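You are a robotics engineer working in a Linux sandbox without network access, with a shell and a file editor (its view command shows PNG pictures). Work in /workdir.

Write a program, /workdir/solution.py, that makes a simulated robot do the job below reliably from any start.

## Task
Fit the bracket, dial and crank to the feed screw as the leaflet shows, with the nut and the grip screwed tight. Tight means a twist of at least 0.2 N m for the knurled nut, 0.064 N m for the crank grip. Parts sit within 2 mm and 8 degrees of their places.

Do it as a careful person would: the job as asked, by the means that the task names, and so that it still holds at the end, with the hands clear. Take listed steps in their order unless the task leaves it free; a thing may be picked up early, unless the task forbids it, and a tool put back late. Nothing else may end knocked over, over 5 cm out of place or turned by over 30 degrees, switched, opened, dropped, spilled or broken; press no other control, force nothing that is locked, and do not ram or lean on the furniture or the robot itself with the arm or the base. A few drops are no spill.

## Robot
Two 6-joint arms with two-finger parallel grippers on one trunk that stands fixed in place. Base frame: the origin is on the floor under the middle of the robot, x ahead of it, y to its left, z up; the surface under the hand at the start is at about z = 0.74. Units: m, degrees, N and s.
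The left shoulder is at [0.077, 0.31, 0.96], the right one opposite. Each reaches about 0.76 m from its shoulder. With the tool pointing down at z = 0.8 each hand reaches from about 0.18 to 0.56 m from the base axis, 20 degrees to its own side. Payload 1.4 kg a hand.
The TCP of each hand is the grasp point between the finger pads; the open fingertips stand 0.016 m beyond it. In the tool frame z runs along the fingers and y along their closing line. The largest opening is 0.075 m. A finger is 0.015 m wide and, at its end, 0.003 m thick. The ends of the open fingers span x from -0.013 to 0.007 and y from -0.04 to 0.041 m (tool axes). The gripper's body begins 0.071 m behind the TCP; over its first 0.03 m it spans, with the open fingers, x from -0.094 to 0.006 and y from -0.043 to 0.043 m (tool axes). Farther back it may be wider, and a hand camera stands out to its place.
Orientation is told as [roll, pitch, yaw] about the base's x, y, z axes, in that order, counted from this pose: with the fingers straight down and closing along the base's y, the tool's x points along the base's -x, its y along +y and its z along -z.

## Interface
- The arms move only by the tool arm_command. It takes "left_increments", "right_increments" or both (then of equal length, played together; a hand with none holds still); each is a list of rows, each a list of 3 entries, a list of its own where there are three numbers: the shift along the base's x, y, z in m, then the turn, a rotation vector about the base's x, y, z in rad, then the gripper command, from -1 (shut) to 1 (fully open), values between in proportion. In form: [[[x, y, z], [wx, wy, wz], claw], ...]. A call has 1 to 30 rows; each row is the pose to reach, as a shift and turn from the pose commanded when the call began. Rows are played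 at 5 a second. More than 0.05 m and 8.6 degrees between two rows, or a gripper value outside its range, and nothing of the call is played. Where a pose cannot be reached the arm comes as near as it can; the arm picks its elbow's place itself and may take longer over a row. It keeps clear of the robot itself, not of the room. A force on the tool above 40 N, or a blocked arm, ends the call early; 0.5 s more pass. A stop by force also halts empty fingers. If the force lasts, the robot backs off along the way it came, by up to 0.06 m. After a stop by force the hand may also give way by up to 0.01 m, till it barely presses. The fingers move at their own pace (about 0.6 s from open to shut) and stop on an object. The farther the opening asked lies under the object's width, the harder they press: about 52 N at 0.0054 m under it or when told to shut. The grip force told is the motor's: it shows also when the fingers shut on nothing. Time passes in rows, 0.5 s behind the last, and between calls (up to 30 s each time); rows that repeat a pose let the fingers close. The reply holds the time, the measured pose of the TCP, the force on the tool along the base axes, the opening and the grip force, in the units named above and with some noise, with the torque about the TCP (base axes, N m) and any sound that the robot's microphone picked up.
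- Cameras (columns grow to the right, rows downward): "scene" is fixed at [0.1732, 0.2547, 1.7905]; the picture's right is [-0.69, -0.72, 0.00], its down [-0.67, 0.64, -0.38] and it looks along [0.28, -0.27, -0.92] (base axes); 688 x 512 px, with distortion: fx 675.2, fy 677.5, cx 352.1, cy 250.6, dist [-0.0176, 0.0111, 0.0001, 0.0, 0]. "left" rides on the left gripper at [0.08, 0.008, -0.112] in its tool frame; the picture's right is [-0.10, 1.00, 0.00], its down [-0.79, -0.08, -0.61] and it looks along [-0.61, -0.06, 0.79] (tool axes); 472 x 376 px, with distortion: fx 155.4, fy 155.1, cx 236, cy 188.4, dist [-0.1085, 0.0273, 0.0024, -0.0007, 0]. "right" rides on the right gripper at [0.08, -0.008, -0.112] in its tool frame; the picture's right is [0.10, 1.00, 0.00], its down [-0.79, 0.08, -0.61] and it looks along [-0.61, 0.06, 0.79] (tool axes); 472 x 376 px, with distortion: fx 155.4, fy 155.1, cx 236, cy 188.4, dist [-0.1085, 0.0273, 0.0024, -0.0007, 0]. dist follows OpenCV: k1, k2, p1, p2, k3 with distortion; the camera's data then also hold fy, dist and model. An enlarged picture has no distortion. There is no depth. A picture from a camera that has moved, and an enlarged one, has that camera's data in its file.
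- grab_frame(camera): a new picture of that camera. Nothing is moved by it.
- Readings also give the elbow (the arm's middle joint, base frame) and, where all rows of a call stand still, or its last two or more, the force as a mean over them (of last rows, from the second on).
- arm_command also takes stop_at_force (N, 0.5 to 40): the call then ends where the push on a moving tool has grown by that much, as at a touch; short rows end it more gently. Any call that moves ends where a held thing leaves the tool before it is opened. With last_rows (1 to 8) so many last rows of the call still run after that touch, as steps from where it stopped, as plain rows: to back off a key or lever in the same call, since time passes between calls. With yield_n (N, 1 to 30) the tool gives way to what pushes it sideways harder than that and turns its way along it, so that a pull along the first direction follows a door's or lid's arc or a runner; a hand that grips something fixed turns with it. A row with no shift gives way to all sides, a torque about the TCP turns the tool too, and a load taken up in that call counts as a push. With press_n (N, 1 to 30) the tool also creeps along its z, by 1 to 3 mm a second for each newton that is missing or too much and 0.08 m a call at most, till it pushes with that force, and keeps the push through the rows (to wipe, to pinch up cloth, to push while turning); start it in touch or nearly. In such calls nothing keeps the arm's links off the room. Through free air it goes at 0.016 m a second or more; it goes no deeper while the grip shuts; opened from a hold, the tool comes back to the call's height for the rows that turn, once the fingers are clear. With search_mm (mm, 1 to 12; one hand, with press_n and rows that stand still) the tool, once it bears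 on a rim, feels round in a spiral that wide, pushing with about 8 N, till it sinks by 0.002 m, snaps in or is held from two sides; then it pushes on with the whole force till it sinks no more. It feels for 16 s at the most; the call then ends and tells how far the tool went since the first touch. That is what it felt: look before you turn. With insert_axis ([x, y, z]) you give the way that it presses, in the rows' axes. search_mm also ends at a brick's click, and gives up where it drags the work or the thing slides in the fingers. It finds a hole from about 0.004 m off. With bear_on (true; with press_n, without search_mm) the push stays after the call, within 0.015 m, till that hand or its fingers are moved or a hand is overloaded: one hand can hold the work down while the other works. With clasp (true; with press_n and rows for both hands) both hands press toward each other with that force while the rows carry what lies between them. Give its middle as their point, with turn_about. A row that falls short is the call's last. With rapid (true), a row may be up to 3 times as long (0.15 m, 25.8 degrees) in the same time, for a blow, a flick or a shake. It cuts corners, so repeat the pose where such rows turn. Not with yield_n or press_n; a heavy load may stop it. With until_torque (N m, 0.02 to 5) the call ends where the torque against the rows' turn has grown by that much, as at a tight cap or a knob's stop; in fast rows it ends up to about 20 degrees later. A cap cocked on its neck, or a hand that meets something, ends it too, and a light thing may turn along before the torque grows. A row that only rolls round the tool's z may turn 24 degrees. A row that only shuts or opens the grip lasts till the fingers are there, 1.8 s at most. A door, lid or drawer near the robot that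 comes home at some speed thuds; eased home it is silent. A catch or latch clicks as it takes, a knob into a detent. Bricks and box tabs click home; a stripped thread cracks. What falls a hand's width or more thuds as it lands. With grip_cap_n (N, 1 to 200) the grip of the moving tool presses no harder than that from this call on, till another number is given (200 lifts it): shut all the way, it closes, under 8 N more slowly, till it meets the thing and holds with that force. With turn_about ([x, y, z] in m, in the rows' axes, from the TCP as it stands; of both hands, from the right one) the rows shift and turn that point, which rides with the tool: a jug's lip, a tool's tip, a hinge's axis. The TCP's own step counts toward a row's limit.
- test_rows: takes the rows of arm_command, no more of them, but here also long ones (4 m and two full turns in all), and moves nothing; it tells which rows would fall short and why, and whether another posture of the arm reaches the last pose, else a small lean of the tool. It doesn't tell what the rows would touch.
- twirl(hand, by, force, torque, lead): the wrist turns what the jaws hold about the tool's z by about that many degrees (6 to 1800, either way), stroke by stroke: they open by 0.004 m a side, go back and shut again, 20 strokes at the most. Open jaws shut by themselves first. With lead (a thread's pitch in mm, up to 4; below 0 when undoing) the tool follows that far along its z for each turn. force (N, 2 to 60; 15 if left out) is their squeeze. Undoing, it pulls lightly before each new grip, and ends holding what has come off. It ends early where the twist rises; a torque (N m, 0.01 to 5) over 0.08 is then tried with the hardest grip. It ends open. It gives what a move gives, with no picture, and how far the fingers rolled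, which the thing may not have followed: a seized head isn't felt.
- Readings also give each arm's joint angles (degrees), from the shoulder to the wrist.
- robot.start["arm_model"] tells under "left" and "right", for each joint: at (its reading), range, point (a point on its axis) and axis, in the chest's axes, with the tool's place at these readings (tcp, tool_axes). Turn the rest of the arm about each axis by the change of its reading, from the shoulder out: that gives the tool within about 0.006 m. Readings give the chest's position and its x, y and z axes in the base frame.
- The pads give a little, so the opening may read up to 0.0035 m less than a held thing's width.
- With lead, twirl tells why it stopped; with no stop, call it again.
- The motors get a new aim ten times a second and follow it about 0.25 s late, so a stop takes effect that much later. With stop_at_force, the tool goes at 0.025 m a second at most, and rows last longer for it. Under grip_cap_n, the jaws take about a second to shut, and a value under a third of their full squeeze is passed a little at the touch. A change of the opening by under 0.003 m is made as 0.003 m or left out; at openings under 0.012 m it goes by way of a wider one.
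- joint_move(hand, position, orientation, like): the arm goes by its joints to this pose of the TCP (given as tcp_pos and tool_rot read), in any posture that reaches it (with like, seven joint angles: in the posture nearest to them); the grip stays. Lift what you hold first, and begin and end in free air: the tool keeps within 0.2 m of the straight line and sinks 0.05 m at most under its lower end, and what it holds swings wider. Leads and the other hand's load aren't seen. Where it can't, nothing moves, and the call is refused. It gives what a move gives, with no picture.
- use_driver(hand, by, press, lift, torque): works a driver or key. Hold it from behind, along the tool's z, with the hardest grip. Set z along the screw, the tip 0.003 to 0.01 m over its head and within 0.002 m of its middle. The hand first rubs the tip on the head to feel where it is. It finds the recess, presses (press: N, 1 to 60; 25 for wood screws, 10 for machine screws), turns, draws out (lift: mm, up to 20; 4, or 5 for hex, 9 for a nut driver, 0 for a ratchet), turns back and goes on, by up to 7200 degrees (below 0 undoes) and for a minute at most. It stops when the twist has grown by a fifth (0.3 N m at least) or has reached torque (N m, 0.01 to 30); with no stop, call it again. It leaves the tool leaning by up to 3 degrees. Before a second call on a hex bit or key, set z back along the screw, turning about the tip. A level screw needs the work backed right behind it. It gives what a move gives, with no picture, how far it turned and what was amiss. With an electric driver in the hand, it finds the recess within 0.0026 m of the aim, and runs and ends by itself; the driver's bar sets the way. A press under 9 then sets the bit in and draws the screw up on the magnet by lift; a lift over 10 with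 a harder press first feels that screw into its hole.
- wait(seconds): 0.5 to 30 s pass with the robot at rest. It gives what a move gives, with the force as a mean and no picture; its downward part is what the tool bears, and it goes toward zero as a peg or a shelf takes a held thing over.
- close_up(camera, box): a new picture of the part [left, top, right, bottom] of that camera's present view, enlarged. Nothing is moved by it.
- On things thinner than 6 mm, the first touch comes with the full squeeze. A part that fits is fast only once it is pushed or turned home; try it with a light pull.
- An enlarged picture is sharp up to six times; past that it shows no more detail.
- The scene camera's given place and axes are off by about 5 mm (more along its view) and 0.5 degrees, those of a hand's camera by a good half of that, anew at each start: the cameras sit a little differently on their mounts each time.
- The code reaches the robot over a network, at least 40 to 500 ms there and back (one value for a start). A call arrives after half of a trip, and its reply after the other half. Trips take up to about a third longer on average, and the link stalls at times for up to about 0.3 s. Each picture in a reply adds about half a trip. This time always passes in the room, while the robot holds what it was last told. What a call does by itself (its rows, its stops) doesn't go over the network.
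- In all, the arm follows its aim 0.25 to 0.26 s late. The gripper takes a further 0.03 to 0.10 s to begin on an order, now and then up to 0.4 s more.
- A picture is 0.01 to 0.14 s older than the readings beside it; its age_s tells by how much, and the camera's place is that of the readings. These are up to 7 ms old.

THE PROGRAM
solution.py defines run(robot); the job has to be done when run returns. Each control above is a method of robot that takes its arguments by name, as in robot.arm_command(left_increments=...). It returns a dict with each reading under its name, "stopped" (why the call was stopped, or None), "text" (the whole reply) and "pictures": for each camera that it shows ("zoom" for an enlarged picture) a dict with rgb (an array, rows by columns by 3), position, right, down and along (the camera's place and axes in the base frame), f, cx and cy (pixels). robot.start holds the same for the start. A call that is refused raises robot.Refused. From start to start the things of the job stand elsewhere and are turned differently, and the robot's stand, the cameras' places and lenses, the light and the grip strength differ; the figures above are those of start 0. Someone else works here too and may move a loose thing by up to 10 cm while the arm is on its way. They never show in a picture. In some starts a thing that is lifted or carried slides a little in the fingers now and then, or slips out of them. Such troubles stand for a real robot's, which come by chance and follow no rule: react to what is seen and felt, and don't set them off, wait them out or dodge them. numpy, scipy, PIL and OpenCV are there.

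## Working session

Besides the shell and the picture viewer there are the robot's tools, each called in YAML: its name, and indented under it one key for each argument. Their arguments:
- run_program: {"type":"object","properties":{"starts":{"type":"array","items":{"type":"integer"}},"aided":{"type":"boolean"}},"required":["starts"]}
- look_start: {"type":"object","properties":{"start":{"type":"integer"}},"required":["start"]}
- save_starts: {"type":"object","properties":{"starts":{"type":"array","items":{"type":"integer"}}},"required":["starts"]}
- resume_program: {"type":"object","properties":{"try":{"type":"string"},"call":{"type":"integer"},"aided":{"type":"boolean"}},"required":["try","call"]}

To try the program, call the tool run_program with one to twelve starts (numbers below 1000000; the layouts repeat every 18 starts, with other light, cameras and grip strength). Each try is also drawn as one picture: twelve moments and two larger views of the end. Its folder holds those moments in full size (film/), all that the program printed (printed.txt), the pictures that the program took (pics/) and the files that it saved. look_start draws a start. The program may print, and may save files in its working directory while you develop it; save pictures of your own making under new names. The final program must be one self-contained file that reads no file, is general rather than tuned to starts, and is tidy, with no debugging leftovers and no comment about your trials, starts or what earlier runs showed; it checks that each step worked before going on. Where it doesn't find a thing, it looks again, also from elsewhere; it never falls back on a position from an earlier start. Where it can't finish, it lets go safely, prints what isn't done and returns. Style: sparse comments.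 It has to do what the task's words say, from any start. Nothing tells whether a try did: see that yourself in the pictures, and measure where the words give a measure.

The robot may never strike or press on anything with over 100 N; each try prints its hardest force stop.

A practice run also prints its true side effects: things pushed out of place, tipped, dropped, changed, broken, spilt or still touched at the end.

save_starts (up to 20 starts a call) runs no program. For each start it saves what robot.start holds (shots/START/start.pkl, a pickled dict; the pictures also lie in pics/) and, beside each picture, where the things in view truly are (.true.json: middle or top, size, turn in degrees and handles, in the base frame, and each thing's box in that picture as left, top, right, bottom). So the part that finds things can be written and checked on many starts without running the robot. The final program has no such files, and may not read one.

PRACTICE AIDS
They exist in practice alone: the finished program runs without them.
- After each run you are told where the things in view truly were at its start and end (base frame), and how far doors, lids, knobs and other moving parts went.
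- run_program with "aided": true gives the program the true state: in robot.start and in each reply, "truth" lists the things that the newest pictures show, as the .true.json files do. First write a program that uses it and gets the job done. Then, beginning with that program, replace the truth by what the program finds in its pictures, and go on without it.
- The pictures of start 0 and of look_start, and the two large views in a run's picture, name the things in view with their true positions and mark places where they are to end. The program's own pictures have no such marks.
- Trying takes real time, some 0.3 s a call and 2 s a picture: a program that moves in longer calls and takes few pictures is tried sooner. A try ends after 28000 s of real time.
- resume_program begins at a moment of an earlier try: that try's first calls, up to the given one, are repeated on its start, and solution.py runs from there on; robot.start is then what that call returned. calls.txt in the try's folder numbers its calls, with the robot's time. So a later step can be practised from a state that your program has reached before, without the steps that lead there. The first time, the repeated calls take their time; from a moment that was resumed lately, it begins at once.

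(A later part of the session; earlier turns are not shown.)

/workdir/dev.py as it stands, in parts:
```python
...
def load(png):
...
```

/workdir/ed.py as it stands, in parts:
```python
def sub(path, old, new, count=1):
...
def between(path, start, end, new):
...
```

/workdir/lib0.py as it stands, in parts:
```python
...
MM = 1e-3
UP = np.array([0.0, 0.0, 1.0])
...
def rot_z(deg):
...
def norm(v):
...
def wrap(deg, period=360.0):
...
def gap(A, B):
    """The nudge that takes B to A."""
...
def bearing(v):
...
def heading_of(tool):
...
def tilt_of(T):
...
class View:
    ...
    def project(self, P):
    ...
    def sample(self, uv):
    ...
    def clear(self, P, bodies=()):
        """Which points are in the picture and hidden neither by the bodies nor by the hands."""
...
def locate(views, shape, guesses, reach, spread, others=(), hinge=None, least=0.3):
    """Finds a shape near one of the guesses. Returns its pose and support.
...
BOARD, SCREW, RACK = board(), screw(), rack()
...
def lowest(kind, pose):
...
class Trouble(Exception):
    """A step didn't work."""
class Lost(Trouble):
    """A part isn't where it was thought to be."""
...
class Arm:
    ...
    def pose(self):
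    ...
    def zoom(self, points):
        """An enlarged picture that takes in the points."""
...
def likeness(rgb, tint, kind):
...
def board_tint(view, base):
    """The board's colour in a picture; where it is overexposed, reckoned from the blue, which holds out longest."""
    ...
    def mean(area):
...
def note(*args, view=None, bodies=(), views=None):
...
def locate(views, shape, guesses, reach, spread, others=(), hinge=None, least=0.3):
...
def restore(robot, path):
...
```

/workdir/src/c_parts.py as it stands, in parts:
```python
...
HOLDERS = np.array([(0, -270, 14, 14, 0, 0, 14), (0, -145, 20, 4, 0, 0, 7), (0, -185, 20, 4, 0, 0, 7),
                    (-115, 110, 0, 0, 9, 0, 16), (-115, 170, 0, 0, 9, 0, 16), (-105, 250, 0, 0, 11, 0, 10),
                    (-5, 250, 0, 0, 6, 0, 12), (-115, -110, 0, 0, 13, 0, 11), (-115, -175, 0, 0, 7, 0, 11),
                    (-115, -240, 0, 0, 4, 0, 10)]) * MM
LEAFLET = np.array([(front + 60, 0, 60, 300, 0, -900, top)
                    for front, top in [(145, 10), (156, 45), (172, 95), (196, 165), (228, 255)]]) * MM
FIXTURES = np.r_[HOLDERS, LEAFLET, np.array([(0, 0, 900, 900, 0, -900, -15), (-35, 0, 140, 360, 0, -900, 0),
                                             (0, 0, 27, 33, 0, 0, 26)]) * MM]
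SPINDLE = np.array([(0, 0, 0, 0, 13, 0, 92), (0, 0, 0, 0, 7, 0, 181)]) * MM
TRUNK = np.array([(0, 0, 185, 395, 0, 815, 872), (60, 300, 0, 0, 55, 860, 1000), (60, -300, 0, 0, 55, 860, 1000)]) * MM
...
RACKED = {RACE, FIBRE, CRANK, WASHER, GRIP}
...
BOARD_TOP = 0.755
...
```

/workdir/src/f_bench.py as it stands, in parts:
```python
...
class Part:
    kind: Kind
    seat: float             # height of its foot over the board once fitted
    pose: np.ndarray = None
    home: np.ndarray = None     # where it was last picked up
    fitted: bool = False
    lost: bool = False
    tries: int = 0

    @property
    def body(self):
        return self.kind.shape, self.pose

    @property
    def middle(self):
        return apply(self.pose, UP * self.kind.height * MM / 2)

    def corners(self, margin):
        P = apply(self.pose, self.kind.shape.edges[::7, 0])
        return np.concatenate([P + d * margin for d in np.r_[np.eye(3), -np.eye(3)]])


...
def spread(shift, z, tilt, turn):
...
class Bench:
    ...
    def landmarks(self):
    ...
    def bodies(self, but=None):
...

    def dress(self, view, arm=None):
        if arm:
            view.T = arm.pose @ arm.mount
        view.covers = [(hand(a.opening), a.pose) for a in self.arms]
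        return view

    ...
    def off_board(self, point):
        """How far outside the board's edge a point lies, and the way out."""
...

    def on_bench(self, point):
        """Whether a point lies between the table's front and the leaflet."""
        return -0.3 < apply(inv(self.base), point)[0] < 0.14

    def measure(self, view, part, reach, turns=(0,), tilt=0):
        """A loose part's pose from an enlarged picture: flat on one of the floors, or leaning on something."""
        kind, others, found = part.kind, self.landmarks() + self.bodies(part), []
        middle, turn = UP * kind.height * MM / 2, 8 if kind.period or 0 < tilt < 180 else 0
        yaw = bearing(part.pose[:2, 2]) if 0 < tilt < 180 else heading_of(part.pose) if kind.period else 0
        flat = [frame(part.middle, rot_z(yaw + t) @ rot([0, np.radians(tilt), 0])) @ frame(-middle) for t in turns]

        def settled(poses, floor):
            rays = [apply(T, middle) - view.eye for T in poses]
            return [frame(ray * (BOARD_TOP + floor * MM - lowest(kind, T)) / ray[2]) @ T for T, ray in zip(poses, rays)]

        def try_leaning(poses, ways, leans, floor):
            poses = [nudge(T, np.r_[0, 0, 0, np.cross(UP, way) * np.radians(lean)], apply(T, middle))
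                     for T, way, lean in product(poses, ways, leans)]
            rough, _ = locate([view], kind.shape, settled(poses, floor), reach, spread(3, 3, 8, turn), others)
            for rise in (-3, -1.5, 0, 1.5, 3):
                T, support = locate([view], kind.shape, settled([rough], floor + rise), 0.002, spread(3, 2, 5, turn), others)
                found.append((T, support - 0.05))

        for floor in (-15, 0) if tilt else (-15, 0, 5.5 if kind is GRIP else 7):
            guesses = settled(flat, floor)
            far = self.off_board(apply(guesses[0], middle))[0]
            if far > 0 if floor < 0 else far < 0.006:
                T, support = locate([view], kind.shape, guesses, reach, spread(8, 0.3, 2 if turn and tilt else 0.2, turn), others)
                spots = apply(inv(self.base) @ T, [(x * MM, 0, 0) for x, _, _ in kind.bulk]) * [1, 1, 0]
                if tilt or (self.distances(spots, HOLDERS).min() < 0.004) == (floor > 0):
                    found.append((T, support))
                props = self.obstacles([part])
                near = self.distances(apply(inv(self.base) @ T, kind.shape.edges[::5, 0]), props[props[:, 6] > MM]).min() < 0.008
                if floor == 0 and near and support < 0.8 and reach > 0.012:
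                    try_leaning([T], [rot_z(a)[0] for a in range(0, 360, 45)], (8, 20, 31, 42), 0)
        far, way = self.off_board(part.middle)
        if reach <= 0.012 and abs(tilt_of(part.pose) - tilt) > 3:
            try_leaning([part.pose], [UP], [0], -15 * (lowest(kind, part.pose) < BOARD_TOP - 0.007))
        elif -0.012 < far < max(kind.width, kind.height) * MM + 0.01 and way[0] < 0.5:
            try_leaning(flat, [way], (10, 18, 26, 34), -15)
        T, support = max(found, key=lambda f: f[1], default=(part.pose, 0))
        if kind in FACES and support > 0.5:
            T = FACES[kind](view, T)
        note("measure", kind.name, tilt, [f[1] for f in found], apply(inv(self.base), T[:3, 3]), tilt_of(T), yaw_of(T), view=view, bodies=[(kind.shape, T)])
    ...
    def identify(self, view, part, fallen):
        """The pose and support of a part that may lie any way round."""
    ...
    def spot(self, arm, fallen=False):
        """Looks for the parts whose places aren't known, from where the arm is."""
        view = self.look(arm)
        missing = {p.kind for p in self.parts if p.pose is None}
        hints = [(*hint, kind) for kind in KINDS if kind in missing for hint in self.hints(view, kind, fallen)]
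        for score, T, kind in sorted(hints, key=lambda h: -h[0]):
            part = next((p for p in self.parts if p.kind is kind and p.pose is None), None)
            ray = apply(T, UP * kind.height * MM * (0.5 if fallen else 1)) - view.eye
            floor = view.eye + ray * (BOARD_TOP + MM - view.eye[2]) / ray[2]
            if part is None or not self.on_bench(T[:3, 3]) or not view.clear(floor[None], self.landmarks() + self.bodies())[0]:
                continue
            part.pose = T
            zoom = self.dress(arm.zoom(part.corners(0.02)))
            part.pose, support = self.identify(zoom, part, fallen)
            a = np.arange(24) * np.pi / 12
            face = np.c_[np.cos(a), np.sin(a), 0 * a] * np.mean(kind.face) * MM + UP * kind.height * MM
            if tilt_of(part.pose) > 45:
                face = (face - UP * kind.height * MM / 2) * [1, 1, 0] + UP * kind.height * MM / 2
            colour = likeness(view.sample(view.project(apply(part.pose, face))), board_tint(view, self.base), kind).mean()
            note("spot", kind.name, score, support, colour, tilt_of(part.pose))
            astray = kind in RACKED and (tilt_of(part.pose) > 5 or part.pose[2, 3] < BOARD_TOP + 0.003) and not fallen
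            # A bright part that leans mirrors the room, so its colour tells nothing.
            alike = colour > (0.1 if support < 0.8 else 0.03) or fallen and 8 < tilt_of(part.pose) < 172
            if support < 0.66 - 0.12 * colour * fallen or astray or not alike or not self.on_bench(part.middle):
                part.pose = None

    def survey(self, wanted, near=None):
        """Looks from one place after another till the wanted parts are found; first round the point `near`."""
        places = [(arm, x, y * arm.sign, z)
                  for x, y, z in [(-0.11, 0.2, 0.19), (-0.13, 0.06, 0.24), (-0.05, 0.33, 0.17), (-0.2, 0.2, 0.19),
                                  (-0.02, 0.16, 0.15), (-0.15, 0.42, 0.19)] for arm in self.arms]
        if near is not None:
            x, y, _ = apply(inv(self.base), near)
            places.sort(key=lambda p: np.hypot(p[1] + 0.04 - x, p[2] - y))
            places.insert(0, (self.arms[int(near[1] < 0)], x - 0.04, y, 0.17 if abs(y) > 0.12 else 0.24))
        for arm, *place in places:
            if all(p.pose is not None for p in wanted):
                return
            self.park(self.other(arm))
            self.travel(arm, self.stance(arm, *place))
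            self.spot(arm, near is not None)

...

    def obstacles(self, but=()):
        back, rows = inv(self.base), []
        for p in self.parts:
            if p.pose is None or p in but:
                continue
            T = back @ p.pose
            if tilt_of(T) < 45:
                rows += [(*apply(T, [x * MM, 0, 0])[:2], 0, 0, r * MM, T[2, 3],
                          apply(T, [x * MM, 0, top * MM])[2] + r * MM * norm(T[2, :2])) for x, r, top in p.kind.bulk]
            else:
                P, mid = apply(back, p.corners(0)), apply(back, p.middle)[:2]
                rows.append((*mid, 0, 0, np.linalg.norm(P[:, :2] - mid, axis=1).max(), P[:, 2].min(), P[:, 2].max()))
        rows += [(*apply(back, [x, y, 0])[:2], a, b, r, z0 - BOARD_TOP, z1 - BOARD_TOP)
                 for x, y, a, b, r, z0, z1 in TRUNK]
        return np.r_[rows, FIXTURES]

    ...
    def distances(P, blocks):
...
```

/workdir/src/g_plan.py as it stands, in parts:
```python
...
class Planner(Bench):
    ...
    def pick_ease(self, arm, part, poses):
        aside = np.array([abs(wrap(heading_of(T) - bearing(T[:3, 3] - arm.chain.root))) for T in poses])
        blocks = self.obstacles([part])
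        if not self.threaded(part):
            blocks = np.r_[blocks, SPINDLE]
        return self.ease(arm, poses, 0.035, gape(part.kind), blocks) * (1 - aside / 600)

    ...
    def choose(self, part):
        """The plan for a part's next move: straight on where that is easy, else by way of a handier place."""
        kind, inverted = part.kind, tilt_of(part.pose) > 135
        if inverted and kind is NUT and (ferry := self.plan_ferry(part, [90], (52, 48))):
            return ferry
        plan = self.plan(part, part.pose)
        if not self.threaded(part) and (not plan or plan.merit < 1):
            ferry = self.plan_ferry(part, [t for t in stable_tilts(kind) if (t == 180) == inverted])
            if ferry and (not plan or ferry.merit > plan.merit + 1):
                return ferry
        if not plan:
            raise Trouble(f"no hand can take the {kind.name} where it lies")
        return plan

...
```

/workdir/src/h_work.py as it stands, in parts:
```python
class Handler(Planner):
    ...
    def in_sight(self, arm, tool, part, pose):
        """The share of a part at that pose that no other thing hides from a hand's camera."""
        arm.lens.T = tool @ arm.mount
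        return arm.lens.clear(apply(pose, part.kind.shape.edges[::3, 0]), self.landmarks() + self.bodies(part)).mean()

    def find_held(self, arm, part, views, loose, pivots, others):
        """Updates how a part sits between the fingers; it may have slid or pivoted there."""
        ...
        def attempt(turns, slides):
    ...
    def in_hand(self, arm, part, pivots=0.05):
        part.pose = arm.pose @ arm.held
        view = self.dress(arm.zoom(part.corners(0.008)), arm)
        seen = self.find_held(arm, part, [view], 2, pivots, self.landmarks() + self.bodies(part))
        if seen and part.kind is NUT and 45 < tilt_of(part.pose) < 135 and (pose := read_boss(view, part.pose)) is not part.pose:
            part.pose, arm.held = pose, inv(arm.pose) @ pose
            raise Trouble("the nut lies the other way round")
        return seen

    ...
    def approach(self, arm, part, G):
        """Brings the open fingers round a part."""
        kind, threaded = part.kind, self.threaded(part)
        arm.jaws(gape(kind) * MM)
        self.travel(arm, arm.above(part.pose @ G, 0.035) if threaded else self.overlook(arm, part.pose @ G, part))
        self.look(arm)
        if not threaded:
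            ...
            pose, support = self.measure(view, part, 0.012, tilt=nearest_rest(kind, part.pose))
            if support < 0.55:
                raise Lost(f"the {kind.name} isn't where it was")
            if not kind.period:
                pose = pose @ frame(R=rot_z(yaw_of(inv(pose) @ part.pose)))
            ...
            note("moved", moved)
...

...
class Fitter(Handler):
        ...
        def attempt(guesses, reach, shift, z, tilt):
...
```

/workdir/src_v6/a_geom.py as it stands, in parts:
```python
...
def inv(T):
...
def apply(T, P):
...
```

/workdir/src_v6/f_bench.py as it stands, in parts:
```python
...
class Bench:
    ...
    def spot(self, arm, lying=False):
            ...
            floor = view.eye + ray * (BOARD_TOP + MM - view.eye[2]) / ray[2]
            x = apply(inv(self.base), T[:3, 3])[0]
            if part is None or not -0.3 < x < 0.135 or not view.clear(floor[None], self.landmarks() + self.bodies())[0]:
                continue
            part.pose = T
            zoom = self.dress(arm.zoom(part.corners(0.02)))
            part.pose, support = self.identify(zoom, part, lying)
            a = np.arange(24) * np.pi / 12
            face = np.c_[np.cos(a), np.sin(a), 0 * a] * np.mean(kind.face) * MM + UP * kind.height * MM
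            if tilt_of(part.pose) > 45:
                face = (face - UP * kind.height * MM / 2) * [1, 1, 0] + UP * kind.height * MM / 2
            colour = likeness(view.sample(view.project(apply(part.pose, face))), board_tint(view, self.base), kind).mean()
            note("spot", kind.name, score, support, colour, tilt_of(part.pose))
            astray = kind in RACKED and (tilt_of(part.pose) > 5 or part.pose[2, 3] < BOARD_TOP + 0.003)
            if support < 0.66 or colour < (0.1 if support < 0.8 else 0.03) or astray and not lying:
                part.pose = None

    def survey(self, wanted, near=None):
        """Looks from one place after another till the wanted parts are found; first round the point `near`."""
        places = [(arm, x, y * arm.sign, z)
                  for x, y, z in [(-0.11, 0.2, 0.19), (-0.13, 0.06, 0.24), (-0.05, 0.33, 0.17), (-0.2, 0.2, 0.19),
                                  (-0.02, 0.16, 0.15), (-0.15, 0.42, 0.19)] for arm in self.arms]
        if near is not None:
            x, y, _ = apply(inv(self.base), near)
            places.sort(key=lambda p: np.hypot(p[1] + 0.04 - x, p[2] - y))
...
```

```bash
cd /workdir; grep "PLAN\|TROUBLE\|SABOT\|spot\|moved\|width" runs/060_start111/notes.txt | cut -c1-110 | head -60; grep -A1 TROUBLE runs/060_start111/notes.txt | grep TRUE | head -4
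```

```text
1s PLAN thrust race  right 11.9 pitch 45.0 40.0
1s moved [3.9 2.4 -0.0 -0.0 0.0 0.0]
1s width 25.0 20.9
1s SABOTAGE thrust race 8 [-64.0 79.1 227.0]
1s TROUBLE Lost the thrust race has left the fingers
2s spot thrust race 0.208 0.885 0.107 35.9
2s PLAN thrust race  right 11.0 pitch 52.0 57.5
2s moved [-1.9 -0.8 4.5 -0.9 0.6 0.0]
2s width 25.0 21.7
4s PLAN bracket  left 10.3 pitch 52.0 45.9
5s moved [-0.5 -0.7 0.1 -0.0 0.0 0.1]
5s width 43.8 23.9
5s SABOTAGE bracket 14 [-2.0 154.1 193.4]
5s TROUBLE Lost the bracket has left the fingers
6s spot bracket 0.955 0.786 0.965 0.006
6s PLAN bracket  right 11.3 pitch 45.0 46.1
7s moved [1.1 -1.2 0.0 0.0 0.0 -0.4]
7s width 43.8 24.9
9s PLAN thrust race  right 11.9 pitch 45.0 50.0
10s moved [0.5 1.1 0.1 0.0 -0.0 -0.0]
10s width 25.0 22.6
10s SABOTAGE thrust race 15 [1.4 -3.5 198.5]
10s TROUBLE Lost the thrust race has left the fingers
11s spot thrust race 0.307 0.722 0.531 89.3
12s spot thrust race 0.316 0.257 0.089 0.001
12s spot thrust race 0.302 0.648 0.541 89.8
12s spot thrust race 0.238 0.858 0.000 0.003
12s spot thrust race 0.207 0.234 0.078 0.001
13s spot thrust race 0.499 0.483 0.834 89.9
13s spot thrust race 0.498 0.763 0.707 89.7
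13s spot thrust race 0.477 0.517 0.549 90.1
13s spot thrust race 0.389 0.751 0.710 89.8
13s spot thrust race 0.222 0.943 0.000 0.005
14s spot thrust race 0.252 0.715 0.832 10.2
14s PLAN thrust race  right 6.485 pitch 40.0 -59.7
15s TROUBLE Lost the thrust race isn't where it was
16s spot thrust race 0.223 0.527 0.800 64.4
17s spot thrust race 0.248 0.504 0.026 69.6
17s spot thrust race 0.217 0.331 0.034 90.0
18s spot thrust race 0.395 0.863 0.020 41.7
18s TROUBLE Trouble no hand can take the thrust race where it lies
19s TROUBLE Trouble no hand can take the thrust race where it lies
19s spot thrust race 0.313 0.646 0.545 89.7
20s spot thrust race 0.213 0.575 0.000 46.6
20s spot thrust race 0.524 0.757 0.734 89.7
20s spot thrust race 0.500 0.524 0.820 89.9
21s spot thrust race 0.491 0.538 0.545 90.1
21s spot thrust race 0.380 0.740 0.737 89.8
21s spot thrust race 0.222 0.907 0.000 0.008
22s spot thrust race 0.251 0.454 0.033 68.3
22s spot thrust race 0.228 0.319 0.041 90.1
23s spot thrust race 0.316 0.556 0.534 89.4
23s spot thrust race 0.251 0.904 0.000 0.004
24s spot thrust race 0.212 0.542 0.803 22.9
24s spot thrust race 0.263 0.365 0.003 27.6
25s spot thrust race 0.456 0.455 0.781 89.7
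25s spot thrust race 0.443 0.411 0.000 53.7
25s spot thrust race 0.441 0.618 0.716 89.5
26s spot thrust race 0.337 0.662 0.711 89.4
26s spot thrust race 0.229 0.926 0.000 0.003
1s    TRUE thrust race [-106.0 122.0 11.0] foot/top [-3.0 26.0] tilt 37 yaw -87.0
5s    TRUE screw bracket [-2.0 183.0 10.0] foot/top [0.0 20.0] tilt 0 yaw -15.0
10s    TRUE thrust race [0.0 0.0 96.0] foot/top [92.0 101.0] tilt 0 yaw -118.0
15s    TRUE thrust race [0.0 0.0 96.0] foot/top [92.0 101.0] tilt 0 yaw -118.0
```

```bash
cd /workdir && grep -B2 "spot thrust race 0.[0-9]* 0.[789]" runs/060_start111/notes.txt | grep "measure" | sed 's/(.*)//' | cut -c1-100 | head -20; n=$(grep -B2 "spot thrust race 0.252 0.715\|spot thrust race 0.395 0.863\|spot thrust race 0.222 0.943\|race 0.498 0.763" runs/060_start111/notes.txt | grep measure | sed 's/.*#//' | head -8); python mont.py m.png 4 0.45 $(for i in $n; do printf "runs/060_start111/dbg/%03d.jpg " $i; done)
```

```text
2s measure thrust race 0  [-106.0 121.1 4.6] 35.9 -2.443 #6
11s measure thrust race 0  [160.4 114.4 -15.0] 0.001 0.000 #59
11s measure thrust race 90  [161.2 126.3 -2.0] 89.3 107.4 #60
12s measure thrust race 0  [99.6 -260.3 0.0] 0.003 0.000 #66
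13s measure thrust race 0  [161.4 110.3 -15.0] 0.001 -0.000 #72
13s measure thrust race 90  [163.8 132.0 -2.0] 89.7 -88.1 #73
13s measure thrust race 0  [161.3 110.5 -15.0] 0.001 -0.000 #76
13s measure thrust race 90  [164.9 132.3 -2.0] 89.8 -88.2 #77
13s measure thrust race 0  [99.7 -261.1 0.0] 0.005 0.000 #78
14s measure thrust race 0  [0.6 -136.9 5.3] 10.2 -0.067 #80
14s measure thrust race 90  [-21.9 -155.1 15.6] 79.1 54.2 #81
18s measure thrust race 0  [32.5 -11.3 5.2] 41.7 -0.562 #95
20s measure thrust race 0  [161.7 110.4 -15.0] 0.001 -0.000 #103
20s measure thrust race 90  [165.2 132.2 -2.0] 89.7 -88.1 #104
21s measure thrust race 0  [161.5 110.3 -15.0] 0.001 -0.000 #109
21s measure thrust race 90  [164.5 132.0 -2.0] 89.8 -88.2 #110
21s measure thrust race 0  [99.9 -261.5 0.0] 0.008 -0.000 #111
23s measure thrust race 0  [99.8 -263.4 0.1] 0.004 0.000 #120
26s measure thrust race 0  [99.8 -262.7 0.1] 0.003 0.000 #135
27s measure thrust race 0  [-15.2 -62.2 10.3] 44.7 -0.683 #141
```

View /workdir/m.png

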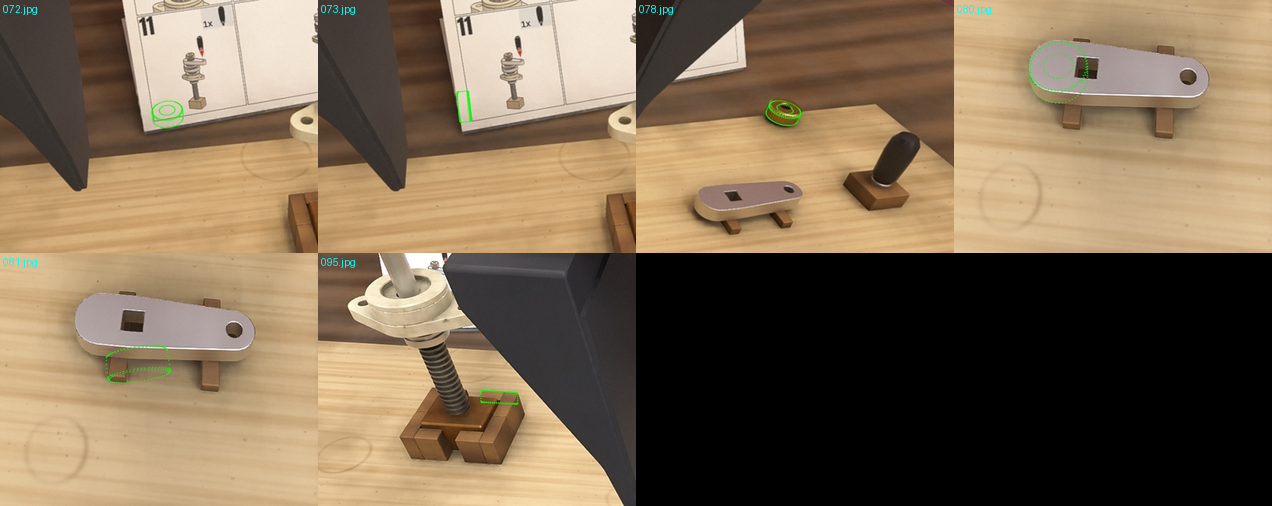

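```bash
cd /workdir && python - <<'E'
from dev import *
for st in ('p0_1','p2_1','p2_2','p2_3'):
    job=restore(None,f'runs/060_start111/state_{st}.pkl')
    print(st,[(p.kind.name[:3],None if p.pose is None else (apply(inv(job.base),p.pose[:3,3])*1e3).round().astype(int).tolist()) for p in job.parts[5:]])
E
grep -n "spot" runs/053_start111/notes.txt | head -20 | cut -c1-100; grep -n "    def hides" -A22 src/a_geom.py
```

```text
12:3s spot thrust race 0.820 0.817 0.949 0.005
14:3s spot thrust race 0.739 0.815 0.920 0.001
16:3s spot bracket 0.648 0.785 0.894 0.011
18:3s spot hub 0.585 0.869 0.890 0.004
20:3s spot dial 0.276 0.283 0.552 0.003
25:5s spot fibre washer 0.811 0.876 0.881 0.003
27:5s spot black washer 0.668 0.720 0.467 0.001
29:5s spot crank 0.379 0.858 0.927 2.009
34:5s spot nut 0.341 0.906 0.583 0.001
39:5s spot dial 0.331 0.312 0.641 0.001
44:6s spot grip 0.298 0.882 0.505 0.014
49:6s spot dial 0.347 0.806 0.340 0.002
185:    def hides(self, eye, P, slack=0.25 * MM):
186-        """Which points lie behind this solid, seen from the eye."""
187-        out = np.zeros(len(P), bool)
188-        ray = P - eye
189-        way = unit(ray)
190-        for planes, mid, radius in self.blocks:
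191-            near = np.flatnonzero(~out & (np.linalg.norm(np.cross(way, mid - eye), axis=1) < radius))
192-            if not len(near):
193-                continue
194-            start = planes[:, :3] @ eye + planes[:, 3] + slack
195-            rate = ray[near] @ planes[:, :3].T
196-            t = -start / np.where(np.abs(rate) < 1e-12, 1e-12, rate)
197-            enter = np.where(rate < 0, t, 0).max(1)
198-            leave = np.where(rate >= 0, t, 1).min(1)
199-            out[near] = enter < np.minimum(leave, 1)
200-        return out
201-
202-
203-class Group:
204-    """Several placed shapes that are looked for as one."""
205-
206-    def __init__(self, bodies):
207-        self.bodies = bodies
--
213:    def hides(self, eye, P):
214-        return np.any([shape.hides(apply(inv(T), eye), apply(inv(T), P)) for shape, T in self.bodies], 0)
215-
216-
217-def edge_field(img, blur):
218-    """Edge direction as a doubled angle; its length saturates with the contrast."""
219-    img = np.sqrt(img + 20) * 22
220-    gx, gy = (cv2.Sobel(img, cv2.CV_32F, *d) / 8 for d in ((1, 0), (0, 1)))
221-    xx, yy, xy = (gx * gx).sum(2), (gy * gy).sum(2), (gx * gy).sum(2)
222-    return cv2.GaussianBlur(np.dstack([xx - yy, 2 * xy]) / (xx + yy + 50)[..., None], (0, 0), blur)
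223-
224-
225-def stencil(uv, n):
226-    """Edge points drawn for matching against an edge field, and the pixel of its corner."""
227-    corner = np.floor(uv.min(0)).astype(int)
228-    x, y = (uv - corner).astype(int).T
229-    out = np.zeros((y.max() + 1, x.max() + 1, 2), np.float32)
230-    np.add.at(out, (y, x), np.c_[n[:, 0] ** 2 - n[:, 1] ** 2, 2 * n[:, 0] * n[:, 1]] / len(uv))
231-    return out, corner
232-
233-
234-def correlate(field, mask, corner, low, high):
235-    """The match of a stencil for all shifts from low to high (x, y)."""Traceback (most recent call last):
  File "<stdin>", line 3, in <module>
  File "/workdir/lib0.py", line 2456, in restore
    with open(path, "rb") as f:
         ~~~~^^^^^^^^^^^^
FileNotFoundError: [Errno 2] No such file or directory: 'runs/060_start111/state_p0_1.pkl'
```

```bash
cd /workdir && ls runs/060_start111 | head -30 | tr '\n' ' '; python - <<'E'
from dev import *
for st in ('053_start111/state_p0_1','053_start111/state_p5_1','060_start111/state_p2_1','060_start111/state_p2_3'):
    job=restore(None,f'runs/{st}.pkl')
    print(st,[(p.kind.name[:3],None if p.pose is None else (apply(inv(job.base),p.pose[:3,3])*1e3).round().astype(int).tolist()) for p in job.parts[5:]])
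E
grep "moved" runs/053_start111/notes.txt | cut -c1-80
```

```text
calls.txt dbg film film.png log.pkl notes.txt pics printed.txt solution.py state_p0_2.pkl state_p0_3.pkl state_p1_1.pkl state_p1_2.pkl state_p2_1.pkl state_p2_10.pkl state_p2_11.pkl state_p2_12.pkl state_p2_13.pkl state_p2_14.pkl state_p2_15.pkl state_p2_16.pkl state_p2_2.pkl state_p2_3.pkl state_p2_4.pkl state_p2_5.pkl state_p2_6.pkl state_p2_7.pkl state_p2_8.pkl state_p2_9.pkl 053_start111/state_p0_1 [('fib', [-115, -110, 7]), ('cra', [2, -149, 4]), ('bla', [-115, -175, 7]), ('nut', [98, -258, 0]), ('gri', [-1, -269, 5])]
053_start111/state_p5_1 [('fib', [-115, -110, 7]), ('cra', [2, -149, 4]), ('bla', [-115, -175, 7]), ('nut', [98, -258, 0]), ('gri', [-1, -269, 5])]
060_start111/state_p2_1 [('fib', [-115, -110, 7]), ('cra', [2, -149, 4]), ('bla', [-115, -175, 7]), ('nut', [98, -258, 0]), ('gri', [-1, -269, 5])]
060_start111/state_p2_3 [('fib', [-115, -110, 7]), ('cra', [2, -149, 4]), ('bla', [-115, -175, 7]), ('nut', [98, -258, 0]), ('gri', [-1, -269, 5])]
6s moved [3.5 2.6 0.0 -0.0 0.0 0.0]
9s moved [-0.4 -0.8 0.1 -0.0 -0.0 0.2]
11s moved [0.4 3.2 0.0 -0.0 0.0 0.0]
17s moved [0.7 -0.6 0.0 0.0 -0.0 -0.0]
19s moved [-0.6 0.4 0.1 -0.0 0.0 0.0]
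21s moved [0.5 0.2 -0.1 -0.0 0.0 -0.0]
23s moved [-2.3 -2.1 2.8 -0.6 1.9 -0.5]
26s moved [0.3 -0.5 0.0 0.0 -0.0 -0.0]
28s moved [-0.1 0.0 0.0 -0.0 -0.0 0.0]
34s moved [1.1 -1.2 -1.7 0.4 1.5 0.0]
```

```bash
cd /workdir && python - <<'E'
from ed import *
c='src/c_parts.py'
sub(c,'''FIXTURES = np.r_[HOLDERS, LEAFLET, np.array([(0, 0, 900, 900, 0, -900, -15), (-35, 0, 140, 360, 0, -900, 0),
                                             (0, 0, 27, 33, 0, 0, 26)]) * MM]
''','''GROUND = np.array([(0, 0, 900, 900, 0, -900, -15), (-35, 0, 140, 360, 0, -900, 0)]) * MM
VICE = np.array([(0, 0, 27, 33, 0, 0, 26)]) * MM
''')
f='src/f_bench.py'
sub(f,"    def obstacles(self, but=()):\n","    def obstacles(self, but=(), fixtures=(GROUND, HOLDERS, VICE, LEAFLET)):\n")
sub(f,"        return np.r_[rows, FIXTURES]","        return np.concatenate([rows, *fixtures])")
between(f,"    def on_bench(self, point):","    def measure(self, view",'''    def overlaps(self, part, pose, *fixtures):
        """How deep each of a part's edge points would lie in the other parts or these fixtures."""
        return -self.distances(apply(inv(self.base) @ pose, part.kind.shape.edges[::5, 0]), self.obstacles([part], fixtures))

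''')
between(f,"                props = self.obstacles([part])","        far, way = self.off_board(part.middle)",'''                if floor == 0 and part.lost and reach > 0.012 and support < 0.8 and self.overlaps(part, T, HOLDERS, VICE).max() > -0.008:
                    try_leaning([T], [rot_z(a)[0] for a in range(0, 360, 45)], (8, 20, 31, 42), 0)
''')
between(f,"            if part is None or not self.on_bench","    def survey(",'''            x = apply(inv(self.base), T[:3, 3])[0]
            if part and -0.3 < x < 0.135 and view.clear(floor[None], self.landmarks() + self.bodies())[0]:
                part.pose = T
                part.pose, support = self.identify(self.dress(arm.zoom(part.corners(0.02))), part, fallen)
                note("spot", kind.name, score, support, tilt_of(part.pose))
                if not self.credible(view, part, support, fallen):
                    part.pose = None

    def credible(self, view, part, support, fallen):
        """Whether a find is the part, by its outline, its colour and its place."""
        kind, tilt = part.kind, tilt_of(part.pose)
        a = np.arange(24) * np.pi / 12
        face = np.c_[np.cos(a), np.sin(a), 0 * a] * np.mean(kind.face) + UP * kind.height * (0.5 if tilt > 45 else 1)
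        colour = likeness(view.sample(view.project(apply(part.pose, face * MM))), board_tint(view, self.base), kind).mean()
        # A bright part that leans mirrors the room, so its colour tells nothing.
        alike = colour > (0.1 if support < 0.8 else 0.03) or fallen and 8 < tilt < 172
        placed = fallen or kind not in RACKED or tilt < 5 and part.pose[2, 3] > BOARD_TOP + 0.003
        free = not fallen or (self.overlaps(part, part.pose, VICE, LEAFLET) > 0.002).mean() < 0.15
        doubted = any(norm(part.middle - point) < 0.012 for point in part.doubted)
        note("  credible", colour, alike, placed, free, doubted)
        return support > 0.66 - 0.12 * colour * fallen and alike and placed and free and not doubted

''')
sub(f,"    tries: int = 0\n","    tries: int = 0\n    doubted: tuple = ()         # places where it seemed to be but couldn't be had\n")
j='src/i_job.py'
sub(j,'''        part.pose = None
        self.survey([part], near)
        if part.pose is None:
''','''        part.pose, part.lost = None, True
        self.survey([part], near)
        if part.pose is None and part.doubted:
            part.doubted = ()
            self.survey([part], near)
        if part.pose is None:
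''')
sub('src/g_plan.py','''            raise Trouble(f"no hand can take the {kind.name} where it lies")''','''            part.doubted += (part.middle,)
            raise Lost(f"no hand can take the {kind.name} where it lies")''')
sub('src/h_work.py','''            if support < 0.55:
                raise Lost(f"the {kind.name} isn't where it was")''','''            if support < 0.55:
                part.doubted += (part.middle,) * (part.tries > 1)
                raise Lost(f"the {kind.name} isn't where it was")''')
E
grep -n FIXTURES src/*.py; sh rs.sh 053_start111 p3_1 'MAXT[0] = 24
    sabotage(job, [(HUB, "travel", .3), (HUB, "travel", .5), (DIAL, "travel", .45), (DIAL, "travel", .3), (FIBRE, "travel", .5), (CRANK, "travel", .35), (WASHER, "travel", .5), (NUT, "travel", .35), (NUT, "travel", .5)])
    until(lambda: job.parts[8].pose is not None and job.threaded(job.parts[8]) and not any(a.load for a in job.arms))'
```

```text
16s CHECKPOINT p3_1 call 241 t 298.9
```

```bash
cd /workdir && python - <<'E'
from ed import *
sub('src/i_job.py',"            part.doubted = ()\n","            part.doubted, part.tries = (), part.tries + 5\n")
E
sh build.sh e42.py
```

```text
(no output)
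```

resume_program:
  try: "053_start111"
  call: 241
  aided: true

```text
start 111: the program crashed; ended at 858 s after 445 calls; force stops 0; side effects: crank hub was dropped, not set down; crank dial was dropped, not set down; picture: runs/061_start111/film.png
truly, at the start (base frame, m): thrust race middle [0.415, 0.025, 0.766], turned -90.0 degrees; thrust race middle [0.415, 0.085, 0.766], turned -90.0 degrees; screw bracket middle [0.596, 0.159, 0.765], turned 15.0 degrees; dial hub middle [0.435, 0.239, 0.768], turned -86.0 degrees; graduated dial middle [0.569, 0.253, 0.764], turned 137.0 degrees; fibre washer middle [0.415, -0.195, 0.764], turned -90.0 degrees; crank arm middle [0.53, -0.249, 0.768], turned -90.0 degrees; black washer middle [0.415, -0.26, 0.764], turned -90.0 degrees; knurled nut middle [0.627, -0.343, 0.763], turned -45.0 degrees; crank grip middle [0.53, -0.355, 0.788], turned -90.0 degrees
truly, at the end (base frame, m): thrust race middle [0.53, -0.085, 0.876], turned -113.0 degrees; screw bracket middle [0.53, -0.085, 0.866], turned -91.0 degrees; dial hub middle [0.53, -0.085, 0.894], turned -114.0 degrees; graduated dial middle [0.53, -0.084, 0.894], turned 125.0 degrees; fibre washer middle [0.442, -0.179, 0.757], turned -88.0 degrees; crank arm middle [0.53, -0.249, 0.768], turned -90.0 degrees; black washer middle [0.415, -0.26, 0.764], turned -90.0 degrees; knurled nut middle [0.627, -0.343, 0.763], turned -45.0 degrees; crank grip middle [0.53, -0.355, 0.788], turned -90.0 degrees; feed screw board middle [0.495, -0.085, 0.758], turned -90.0 degrees; feed screw middle [0.53, -0.085, 0.845], turned -90.0 degrees; leaflet middle [0.793, -0.151, 0.873], turned -83.0 degrees
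Traceback (most recent call last):
  File "solution.py", line 2540, in run
    until(lambda: job.parts[8].pose is not None and job.threaded(job.parts[8]) and not any(a.load for a in job.arms))
    ~~~~~^^^^^^^^^^^^^^^^^^^^^^^^^^^^^^^^^^^^^^^^^^^^^^^^^^^^^^^^^^^^^^^^^^^^^^^^^^^^^^^^^^^^^^^^^^^^^^^^^^^^^^^^^^^^
  File "solution.py", line 2537, in until
    job.assemble()
    ~~~~~~~~~~~~^^
  File "solution.py", line 2325, in assemble
    raise trouble or Trouble(f"the {part.kind.name} doesn't sit in its place")
  File "solution.py", line 2336, in assemble
    self.advance(part)
    ~~~~~~~~~~~~^^^^^^
  File "solution.py", line 2272, in advance
    self.take(arm, part, plan.grasp)
    ~~~~~~~~~^^^^^^^^^^^^^^^^^^^^^^^
  File "solution.py", line 1793, in take
    self.approach(arm, part, G)
    ~~~~~~~~~~~~~^^^^^^^^^^^^^^
  File "solution.py", line 1765, in approach
    raise Lost(f"the {kind.name} isn't where it was")
<run_path>.Lost: the fibre washer isn't where it was
```

```bash
cd /workdir; grep "PLAN\|TROUBLE\|SABOT\|spot\|moved\|BLOCK\|credi\|HANDO" runs/061_start111/notes.txt | cut -c1-100 | head -50; grep -A1 TROUBLE runs/061_start111/notes.txt | grep TRUE | head -6; grep "measure fibre" runs/061_start111/notes.txt | cut -c1-130 | head -6
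```

```text
1s PLAN hub  left 11.6 pitch 52.0 -10.0
1s moved [0.7 -0.6 0.0 0.0 -0.0 -0.0]
1s SABOTAGE hub 7 [-81.9 306.5 226.6]
1s TROUBLE Lost the hub has left the fingers
2s spot hub 0.533 0.857 0.008
2s   credible 0.808 True True True False
2s PLAN hub  left 11.6 pitch 52.0 -10.000
2s moved [0.6 -0.0 0.0 0.0 -0.0 -0.0]
2s SABOTAGE hub 12 [-11.3 187.4 244.8]
2s TROUBLE Lost the hub has left the fingers
3s spot hub 0.544 0.819 0.009
3s   credible 0.867 True True True False
3s PLAN hub  right 11.9 pitch 45.0 50.0
3s moved [0.4 1.1 0.0 0.0 -0.0 -0.0]
5s PLAN dial  left 9.392 pitch 52.0 -20.0
5s moved [-0.5 0.0 0.1 -0.0 0.0 0.0]
6s SABOTAGE dial 10 [37.6 245.1 217.3]
6s TROUBLE Lost the dial has left the fingers
6s spot dial 0.680 0.827 0.005
6s   credible 0.837 True True True False
6s PLAN dial  left 9.310 pitch 52.0 -30.0
6s moved [0.7 -0.3 0.1 -0.0 -0.0 -0.0]
7s SABOTAGE dial 6 [16.5 293.1 210.1]
7s TROUBLE Lost the dial has left the fingers
7s spot dial 0.488 0.849 0.005
7s   credible 0.516 True True True False
7s PLAN dial  left 9.304 pitch 52.0 -30.0
7s moved [0.2 -0.4 0.1 0.0 -0.0 -0.0]
9s PLAN fibre washer  right 11.9 pitch 45.0 20.0
10s moved [0.5 0.0 -0.1 -0.0 0.0 -0.0]
10s SABOTAGE fibre washer 9 [-59.7 -66.9 239.6]
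10s TROUBLE Lost the fibre washer has left the fingers
10s spot fibre washer 0.594 0.938 0.006
10s   credible 0.746 True True True False
10s PLAN fibre washer  right 6.107 pitch 45.0 20.0
11s TROUBLE Lost the fibre washer isn't where it was
11s spot fibre washer 0.445 0.867 0.003
11s   credible 0.520 True True True True
11s spot fibre washer 0.351 0.867 0.002
11s   credible 0.505 True True True True
11s spot fibre washer 0.449 0.899 0.004
11s   credible 0.505 True True True True
11s spot fibre washer 0.341 0.903 0.004
11s   credible 0.500 True True True True
11s spot fibre washer 0.222 0.881 0.004
11s   credible 0.503 True True True True
11s spot fibre washer 0.648 0.916 0.004
11s   credible 0.736 True True True True
11s spot fibre washer 0.337 0.907 0.004
11s   credible 0.737 True True True True
1s    TRUE dial hub [-84.0 322.0 13.0] foot/top [0.0 26.0] tilt 0 yaw -86.0
2s    TRUE dial hub [-28.0 232.0 13.0] foot/top [0.0 26.0] tilt 0 yaw -96.0
6s    TRUE graduated dial [32.0 291.0 9.0] foot/top [0.0 18.0] tilt 0 yaw 134.0
7s    TRUE graduated dial [37.0 293.0 9.0] foot/top [0.0 18.0] tilt 0 yaw 134.0
10s    TRUE fibre washer [-88.0 -94.0 2.0] foot/top [0.0 4.0] tilt 0 yaw -88.0
11s    TRUE fibre washer [-88.0 -94.0 2.0] foot/top [0.0 4.0] tilt 0 yaw -88.0
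10s measure fibre washer 0 (0.896) [-114.4 -109.9 6.9] 0.028 0.000 #63
10s measure fibre washer 0 (0.938) [-87.2 -93.3 -0.0] 0.006 -0.000 #67
11s measure fibre washer 0 (0.525 0.335) [-87.5 -94.0 -0.0] 0.010 0.000 #69
11s measure fibre washer 0 (0.867) [-87.1 -93.2 -0.0] 0.003 0.000 #71
11s measure fibre washer 0 (0.867) [-87.0 -93.2 -0.0] 0.002 -0.000 #72
11s measure fibre washer 0 (0.899) [-87.2 -93.5 -0.0] 0.004 0.000 #74
```

```bash
cd /workdir && python mont.py m.png 3 0.6 runs/061_start111/dbg/{063,067,069}.jpg; grep -i "hub\|dial" runs/061_start111/printed.txt | head
```

```text
(no output)
```

View /workdir/m.png

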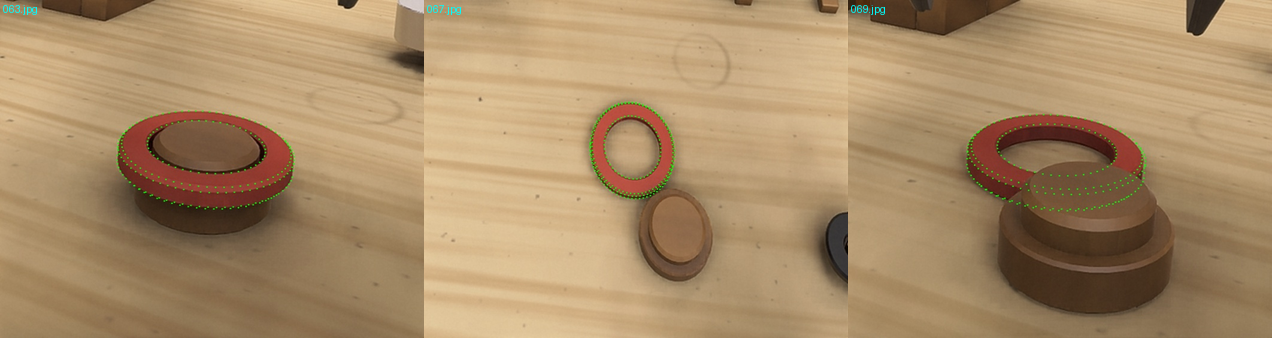

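```bash
cd /workdir && python - <<'E'
from ed import *
f='src/f_bench.py'
sub(f,'''    def dress(self, view''','''    def screens(self, part, pose):
        """What may hide a part at that pose."""
        low = lowest(part.kind, pose) < BOARD_TOP + 0.003
        return self.landmarks() + self.bodies(part) + [(RACK, self.base)] * low

    def dress(self, view''')
sub(f,"        kind, others, found = part.kind, self.landmarks() + self.bodies(part), []\n","        kind, found = part.kind, []\n")
sub(f,'''        def try_leaning(''','''        def attempt(guesses, within, loose):
            return locate([view], kind.shape, guesses, within, loose, self.screens(part, guesses[0]))

        def try_leaning(''')
sub(f,"locate([view], kind.shape, settled(poses, floor), reach, spread(3, 3, 8, turn), others)","attempt(settled(poses, floor), reach, spread(3, 3, 8, turn))")
sub(f,"locate([view], kind.shape, settled([rough], floor + rise), 0.002, spread(3, 2, 5, turn), others)","attempt(settled([rough], floor + rise), 0.002, spread(3, 2, 5, turn))")
sub(f,"locate([view], kind.shape, guesses, reach, spread(8, 0.3, 2 if turn and tilt else 0.2, turn), others)","attempt(guesses, reach, spread(8, 0.3, 2 if turn and tilt else 0.2, turn))")
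sub(f,"for rise in (-3, -1.5, 0, 1.5, 3):","for rise in (-2.8, -1.4, 0, 1.4, 2.8):")
sub(f,"        low = lowest(part.kind, pose) < BOARD_TOP + 0.003\n","        low = bool(lowest(part.kind, pose) < BOARD_TOP + 0.003)\n")
h='src/h_work.py'
sub(h,"part.kind.shape.edges[::3, 0]), self.landmarks() + self.bodies(part)).mean()","part.kind.shape.edges[::3, 0]), self.screens(part, pose)).mean()")
sub(h,"seen = self.find_held(arm, part, [view], 2, pivots, self.landmarks() + self.bodies(part))","seen = self.find_held(arm, part, [view], 2, pivots, self.screens(part, part.pose))")
sub(h,'''            if support < 0.55:
                part.doubted''','''            if support < (0.45 if norm(gap(pose, part.pose)[:3]) < 0.003 else 0.55):
                part.doubted''')
sub('src/g_plan.py','''        aside = np.array([abs(wrap(heading_of(T) - bearing(T[:3, 3] - arm.chain.root))) for T in poses])
''','''        swerve = (0, 50, -50)[part.tries // 3 % 3]      # after some tries, come from another side
        aside = np.array([abs(wrap(heading_of(T) - bearing(T[:3, 3] - arm.chain.root) - swerve)) for T in poses])
''')
E
sh rs.sh 061_start111 p5_2 'MAXT[0] = 24
    sabotage(job, [(CRANK, "travel", .35), (WASHER, "travel", .5), (NUT, "travel", .35), (NUT, "travel", .5)])
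    until(lambda: job.parts[8].pose is not None and job.threaded(job.parts[8]) and not any(a.load for a in job.arms))'
```

```text
10s CHECKPOINT p5_2 call 432 t 572.3
```

resume_program:
  try: "061_start111"
  call: 432
  aided: true

```text
start 111: the program crashed; ended at 1875 s after 1004 calls; force stops 0; side effects: crank nut was dropped, not set down; crank hub was dropped, not set down; crank dial was dropped, not set down; picture: runs/062_start111/film.png
truly, at the start (base frame, m): thrust race middle [0.415, 0.025, 0.766], turned -90.0 degrees; thrust race middle [0.415, 0.085, 0.766], turned -90.0 degrees; screw bracket middle [0.596, 0.159, 0.765], turned 15.0 degrees; dial hub middle [0.435, 0.239, 0.768], turned -86.0 degrees; graduated dial middle [0.569, 0.253, 0.764], turned 137.0 degrees; fibre washer middle [0.415, -0.195, 0.764], turned -90.0 degrees; crank arm middle [0.53, -0.249, 0.768], turned -90.0 degrees; black washer middle [0.415, -0.26, 0.764], turned -90.0 degrees; knurled nut middle [0.627, -0.343, 0.763], turned -45.0 degrees; crank grip middle [0.53, -0.355, 0.788], turned -90.0 degrees
truly, at the end (base frame, m): thrust race middle [0.529, -0.085, 0.876], turned -111.0 degrees; screw bracket middle [0.529, -0.085, 0.866], turned -90.0 degrees; graduated dial middle [0.53, -0.084, 0.894], turned 129.0 degrees; fibre washer middle [0.53, -0.085, 0.905], turned -120.0 degrees; crank arm middle [0.53, -0.098, 0.913], turned -89.0 degrees; black washer middle [0.53, -0.085, 0.922], turned -85.0 degrees; knurled nut middle [0.676, -0.211, 0.748], turned 99.0 degrees; crank grip middle [0.548, -0.385, 0.763], turned -62.0 degrees; feed screw middle [0.53, -0.085, 0.845], turned -90.0 degrees; feed screw board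 middle [0.495, -0.085, 0.758], turned -90.0 degrees; leaflet middle [0.793, -0.151, 0.873], turned -83.0 degrees
Traceback (most recent call last):
  File "solution.py", line 2549, in run
    until(lambda: job.parts[8].pose is not None and job.threaded(job.parts[8]) and not any(a.load for a in job.arms))
    ~~~~~^^^^^^^^^^^^^^^^^^^^^^^^^^^^^^^^^^^^^^^^^^^^^^^^^^^^^^^^^^^^^^^^^^^^^^^^^^^^^^^^^^^^^^^^^^^^^^^^^^^^^^^^^^^^
  File "solution.py", line 2546, in until
    job.assemble()
    ~~~~~~~~~~~~^^
  File "solution.py", line 2334, in assemble
    raise trouble or Trouble(f"the {part.kind.name} doesn't sit in its place")
  File "solution.py", line 2345, in assemble
    self.advance(part)
    ~~~~~~~~~~~~^^^^^^
  File "solution.py", line 2278, in advance
    plan = self.choose(part)
  File "solution.py", line 1631, in choose
    raise Lost(f"no hand can take the {kind.name} where it lies")
<run_path>.Lost: no hand can take the nut where it lies
```

```bash
cd /workdir; grep -A1 "PLAN\|TROUBLE\|SABOT\|BLOCK\|HANDO\|PROBE\|set down" runs/062_start111/notes.txt | grep "PLAN\|TROUBLE\|SABOT\|BLOCK\|HANDO\|PROBE\|set down\|TRUE" | cut -c1-120 | head -60
```

```text
1s PLAN fibre washer  right 6.105 pitch 45.0 70.0
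3s PLAN crank  right 8.667 pitch 45.0 91.5
3s SABOTAGE crank 6 [-99.2 -111.9 141.2]
3s TROUBLE Lost the crank has left the fingers
3s    TRUE crank arm [-6.0 -176.0 13.0] foot/top [7.0 19.0] tilt 180 yaw -130.0
5s PLAN crank  right 9.657 pitch 45.0 51.4
8s PLAN grip  right 11.9 pitch 45.0 -10.000
11s PROBE [0.2 7.4 2.6] [2.6 2.4 6.7]
11s    TRUE crank grip [-6.0 -44.0 189.0] foot/top [160.0 219.0] tilt 1 yaw 6.000
11s TROUBLE Trouble the grip didn't go into the crank
11s    TRUE crank grip [-4.0 -45.0 214.0] foot/top [185.0 243.0] tilt 2 yaw 6.000
11s set down [1.1 -0.4 0.4 -0.0 0.3 0.2]
11s PLAN grip  right 11.9 pitch 45.0 -10.000
14s PROBE [0.6 4.4 -1.0] [5.4 1.8 5.5]
14s    TRUE crank grip [-5.0 -45.0 190.0] foot/top [161.0 219.0] tilt 1 yaw 8.000
14s TROUBLE Trouble the grip didn't go into the crank
14s    TRUE crank grip [-4.0 -46.0 212.0] foot/top [183.0 242.0] tilt 2 yaw 8.000
15s set down [6.8 -1.2 9.4 -0.1 -1.4 0.1]
15s set down [-0.9 0.4 0.5 -0.1 -0.1 0.2]
16s PLAN grip  right 11.7 pitch 45.0 40.3
17s TROUBLE Lost the grip isn't where it was
17s    TRUE crank grip [-1.0 -270.0 33.0] foot/top [4.0 62.0] tilt 0 yaw -88.0
17s PLAN grip  right 11.9 pitch 45.0 40.0
21s PROBE [-0.2 11.3 0.3] [6.1 2.1 4.1]
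21s    TRUE crank grip [-11.0 -45.0 190.0] foot/top [160.0 219.0] tilt 2 yaw -41.0
21s TROUBLE Trouble the grip didn't go into the crank
21s    TRUE crank grip [-10.0 -45.0 213.0] foot/top [183.0 242.0] tilt 3 yaw -41.0
21s set down [0.8 -0.2 1.9 0.4 -0.0 0.2]
21s PLAN grip  right 11.9 pitch 45.0 40.0
23s PROBE [-0.2 -1.5 3.3] [-4.7 -3.5 0.0]
23s    TRUE crank grip [-2.0 -45.0 189.0] foot/top [160.0 218.0] tilt 1 yaw -39.0
24s set down [0.9 -0.5 1.2 -0.1 0.1 0.3]
25s PLAN crank  left 10.6 pitch 72.0 -86.5
28s HANDOVER 10.3 [300.0 100.0 960.0] 47.0 pitch 45.0
29s set down [1.1 -0.3 0.2 -0.5 1.1 -0.7]
29s PLAN crank  right 9.065 pitch 45.0 69.7
32s PLAN grip  right 11.9 pitch 45.0 -60.0
37s PROBE [1.0 1.0 6.4] [4.4 2.4 6.5]
37s    TRUE crank grip [-1.0 -52.0 190.0] foot/top [160.0 220.0] tilt 5 yaw -53.0
38s set down [4.3 -4.2 4.9 -2.3 -0.2 -0.6]
38s TROUBLE Lost the grip didn't stay where it was set down
38s    TRUE crank grip [28.0 -295.0 8.0] foot/top [-4.0 20.0] tilt 90 yaw 8.000
38s PLAN crank  left 8.621 pitch 72.0 -83.9
41s PLAN crank  right 10.3 pitch 45.0 81.1
44s PLAN black washer  right 11.5 pitch 45.0 10.000
44s TROUBLE Trouble the black washer lies otherwise than it seemed
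44s    TRUE black washer [-91.0 -169.0 2.0] foot/top [0.0 4.0] tilt 180 yaw -58.0
44s PLAN black washer  right 6.179 pitch 45.0 10.000
45s SABOTAGE black washer 9 [-47.0 -114.6 238.5]
45s TROUBLE Lost the black washer has left the fingers
45s    TRUE black washer [-72.0 -154.0 2.0] foot/top [0.0 4.0] tilt 180 yaw -57.0
45s PLAN black washer  right 6.123 pitch 45.0 60.0
48s PLAN nut  right 9.872 pitch 45.0 -0.000
49s TROUBLE Lost the fingers didn't close on the nut
49s    TRUE knurled nut [65.0 -295.0 8.0] foot/top [0.0 15.0] tilt 0 yaw -44.0
49s PLAN nut  right 9.061 pitch 45.0 50.0
50s SABOTAGE nut 8 [16.2 -238.5 223.0]
50s TROUBLE Lost the nut has left the fingers
50s    TRUE knurled nut [146.0 -126.0 -7.0] foot/top [-15.0 0.0] tilt 0 yaw 99.0
50s TROUBLE Lost no hand can take the nut where it lies
```

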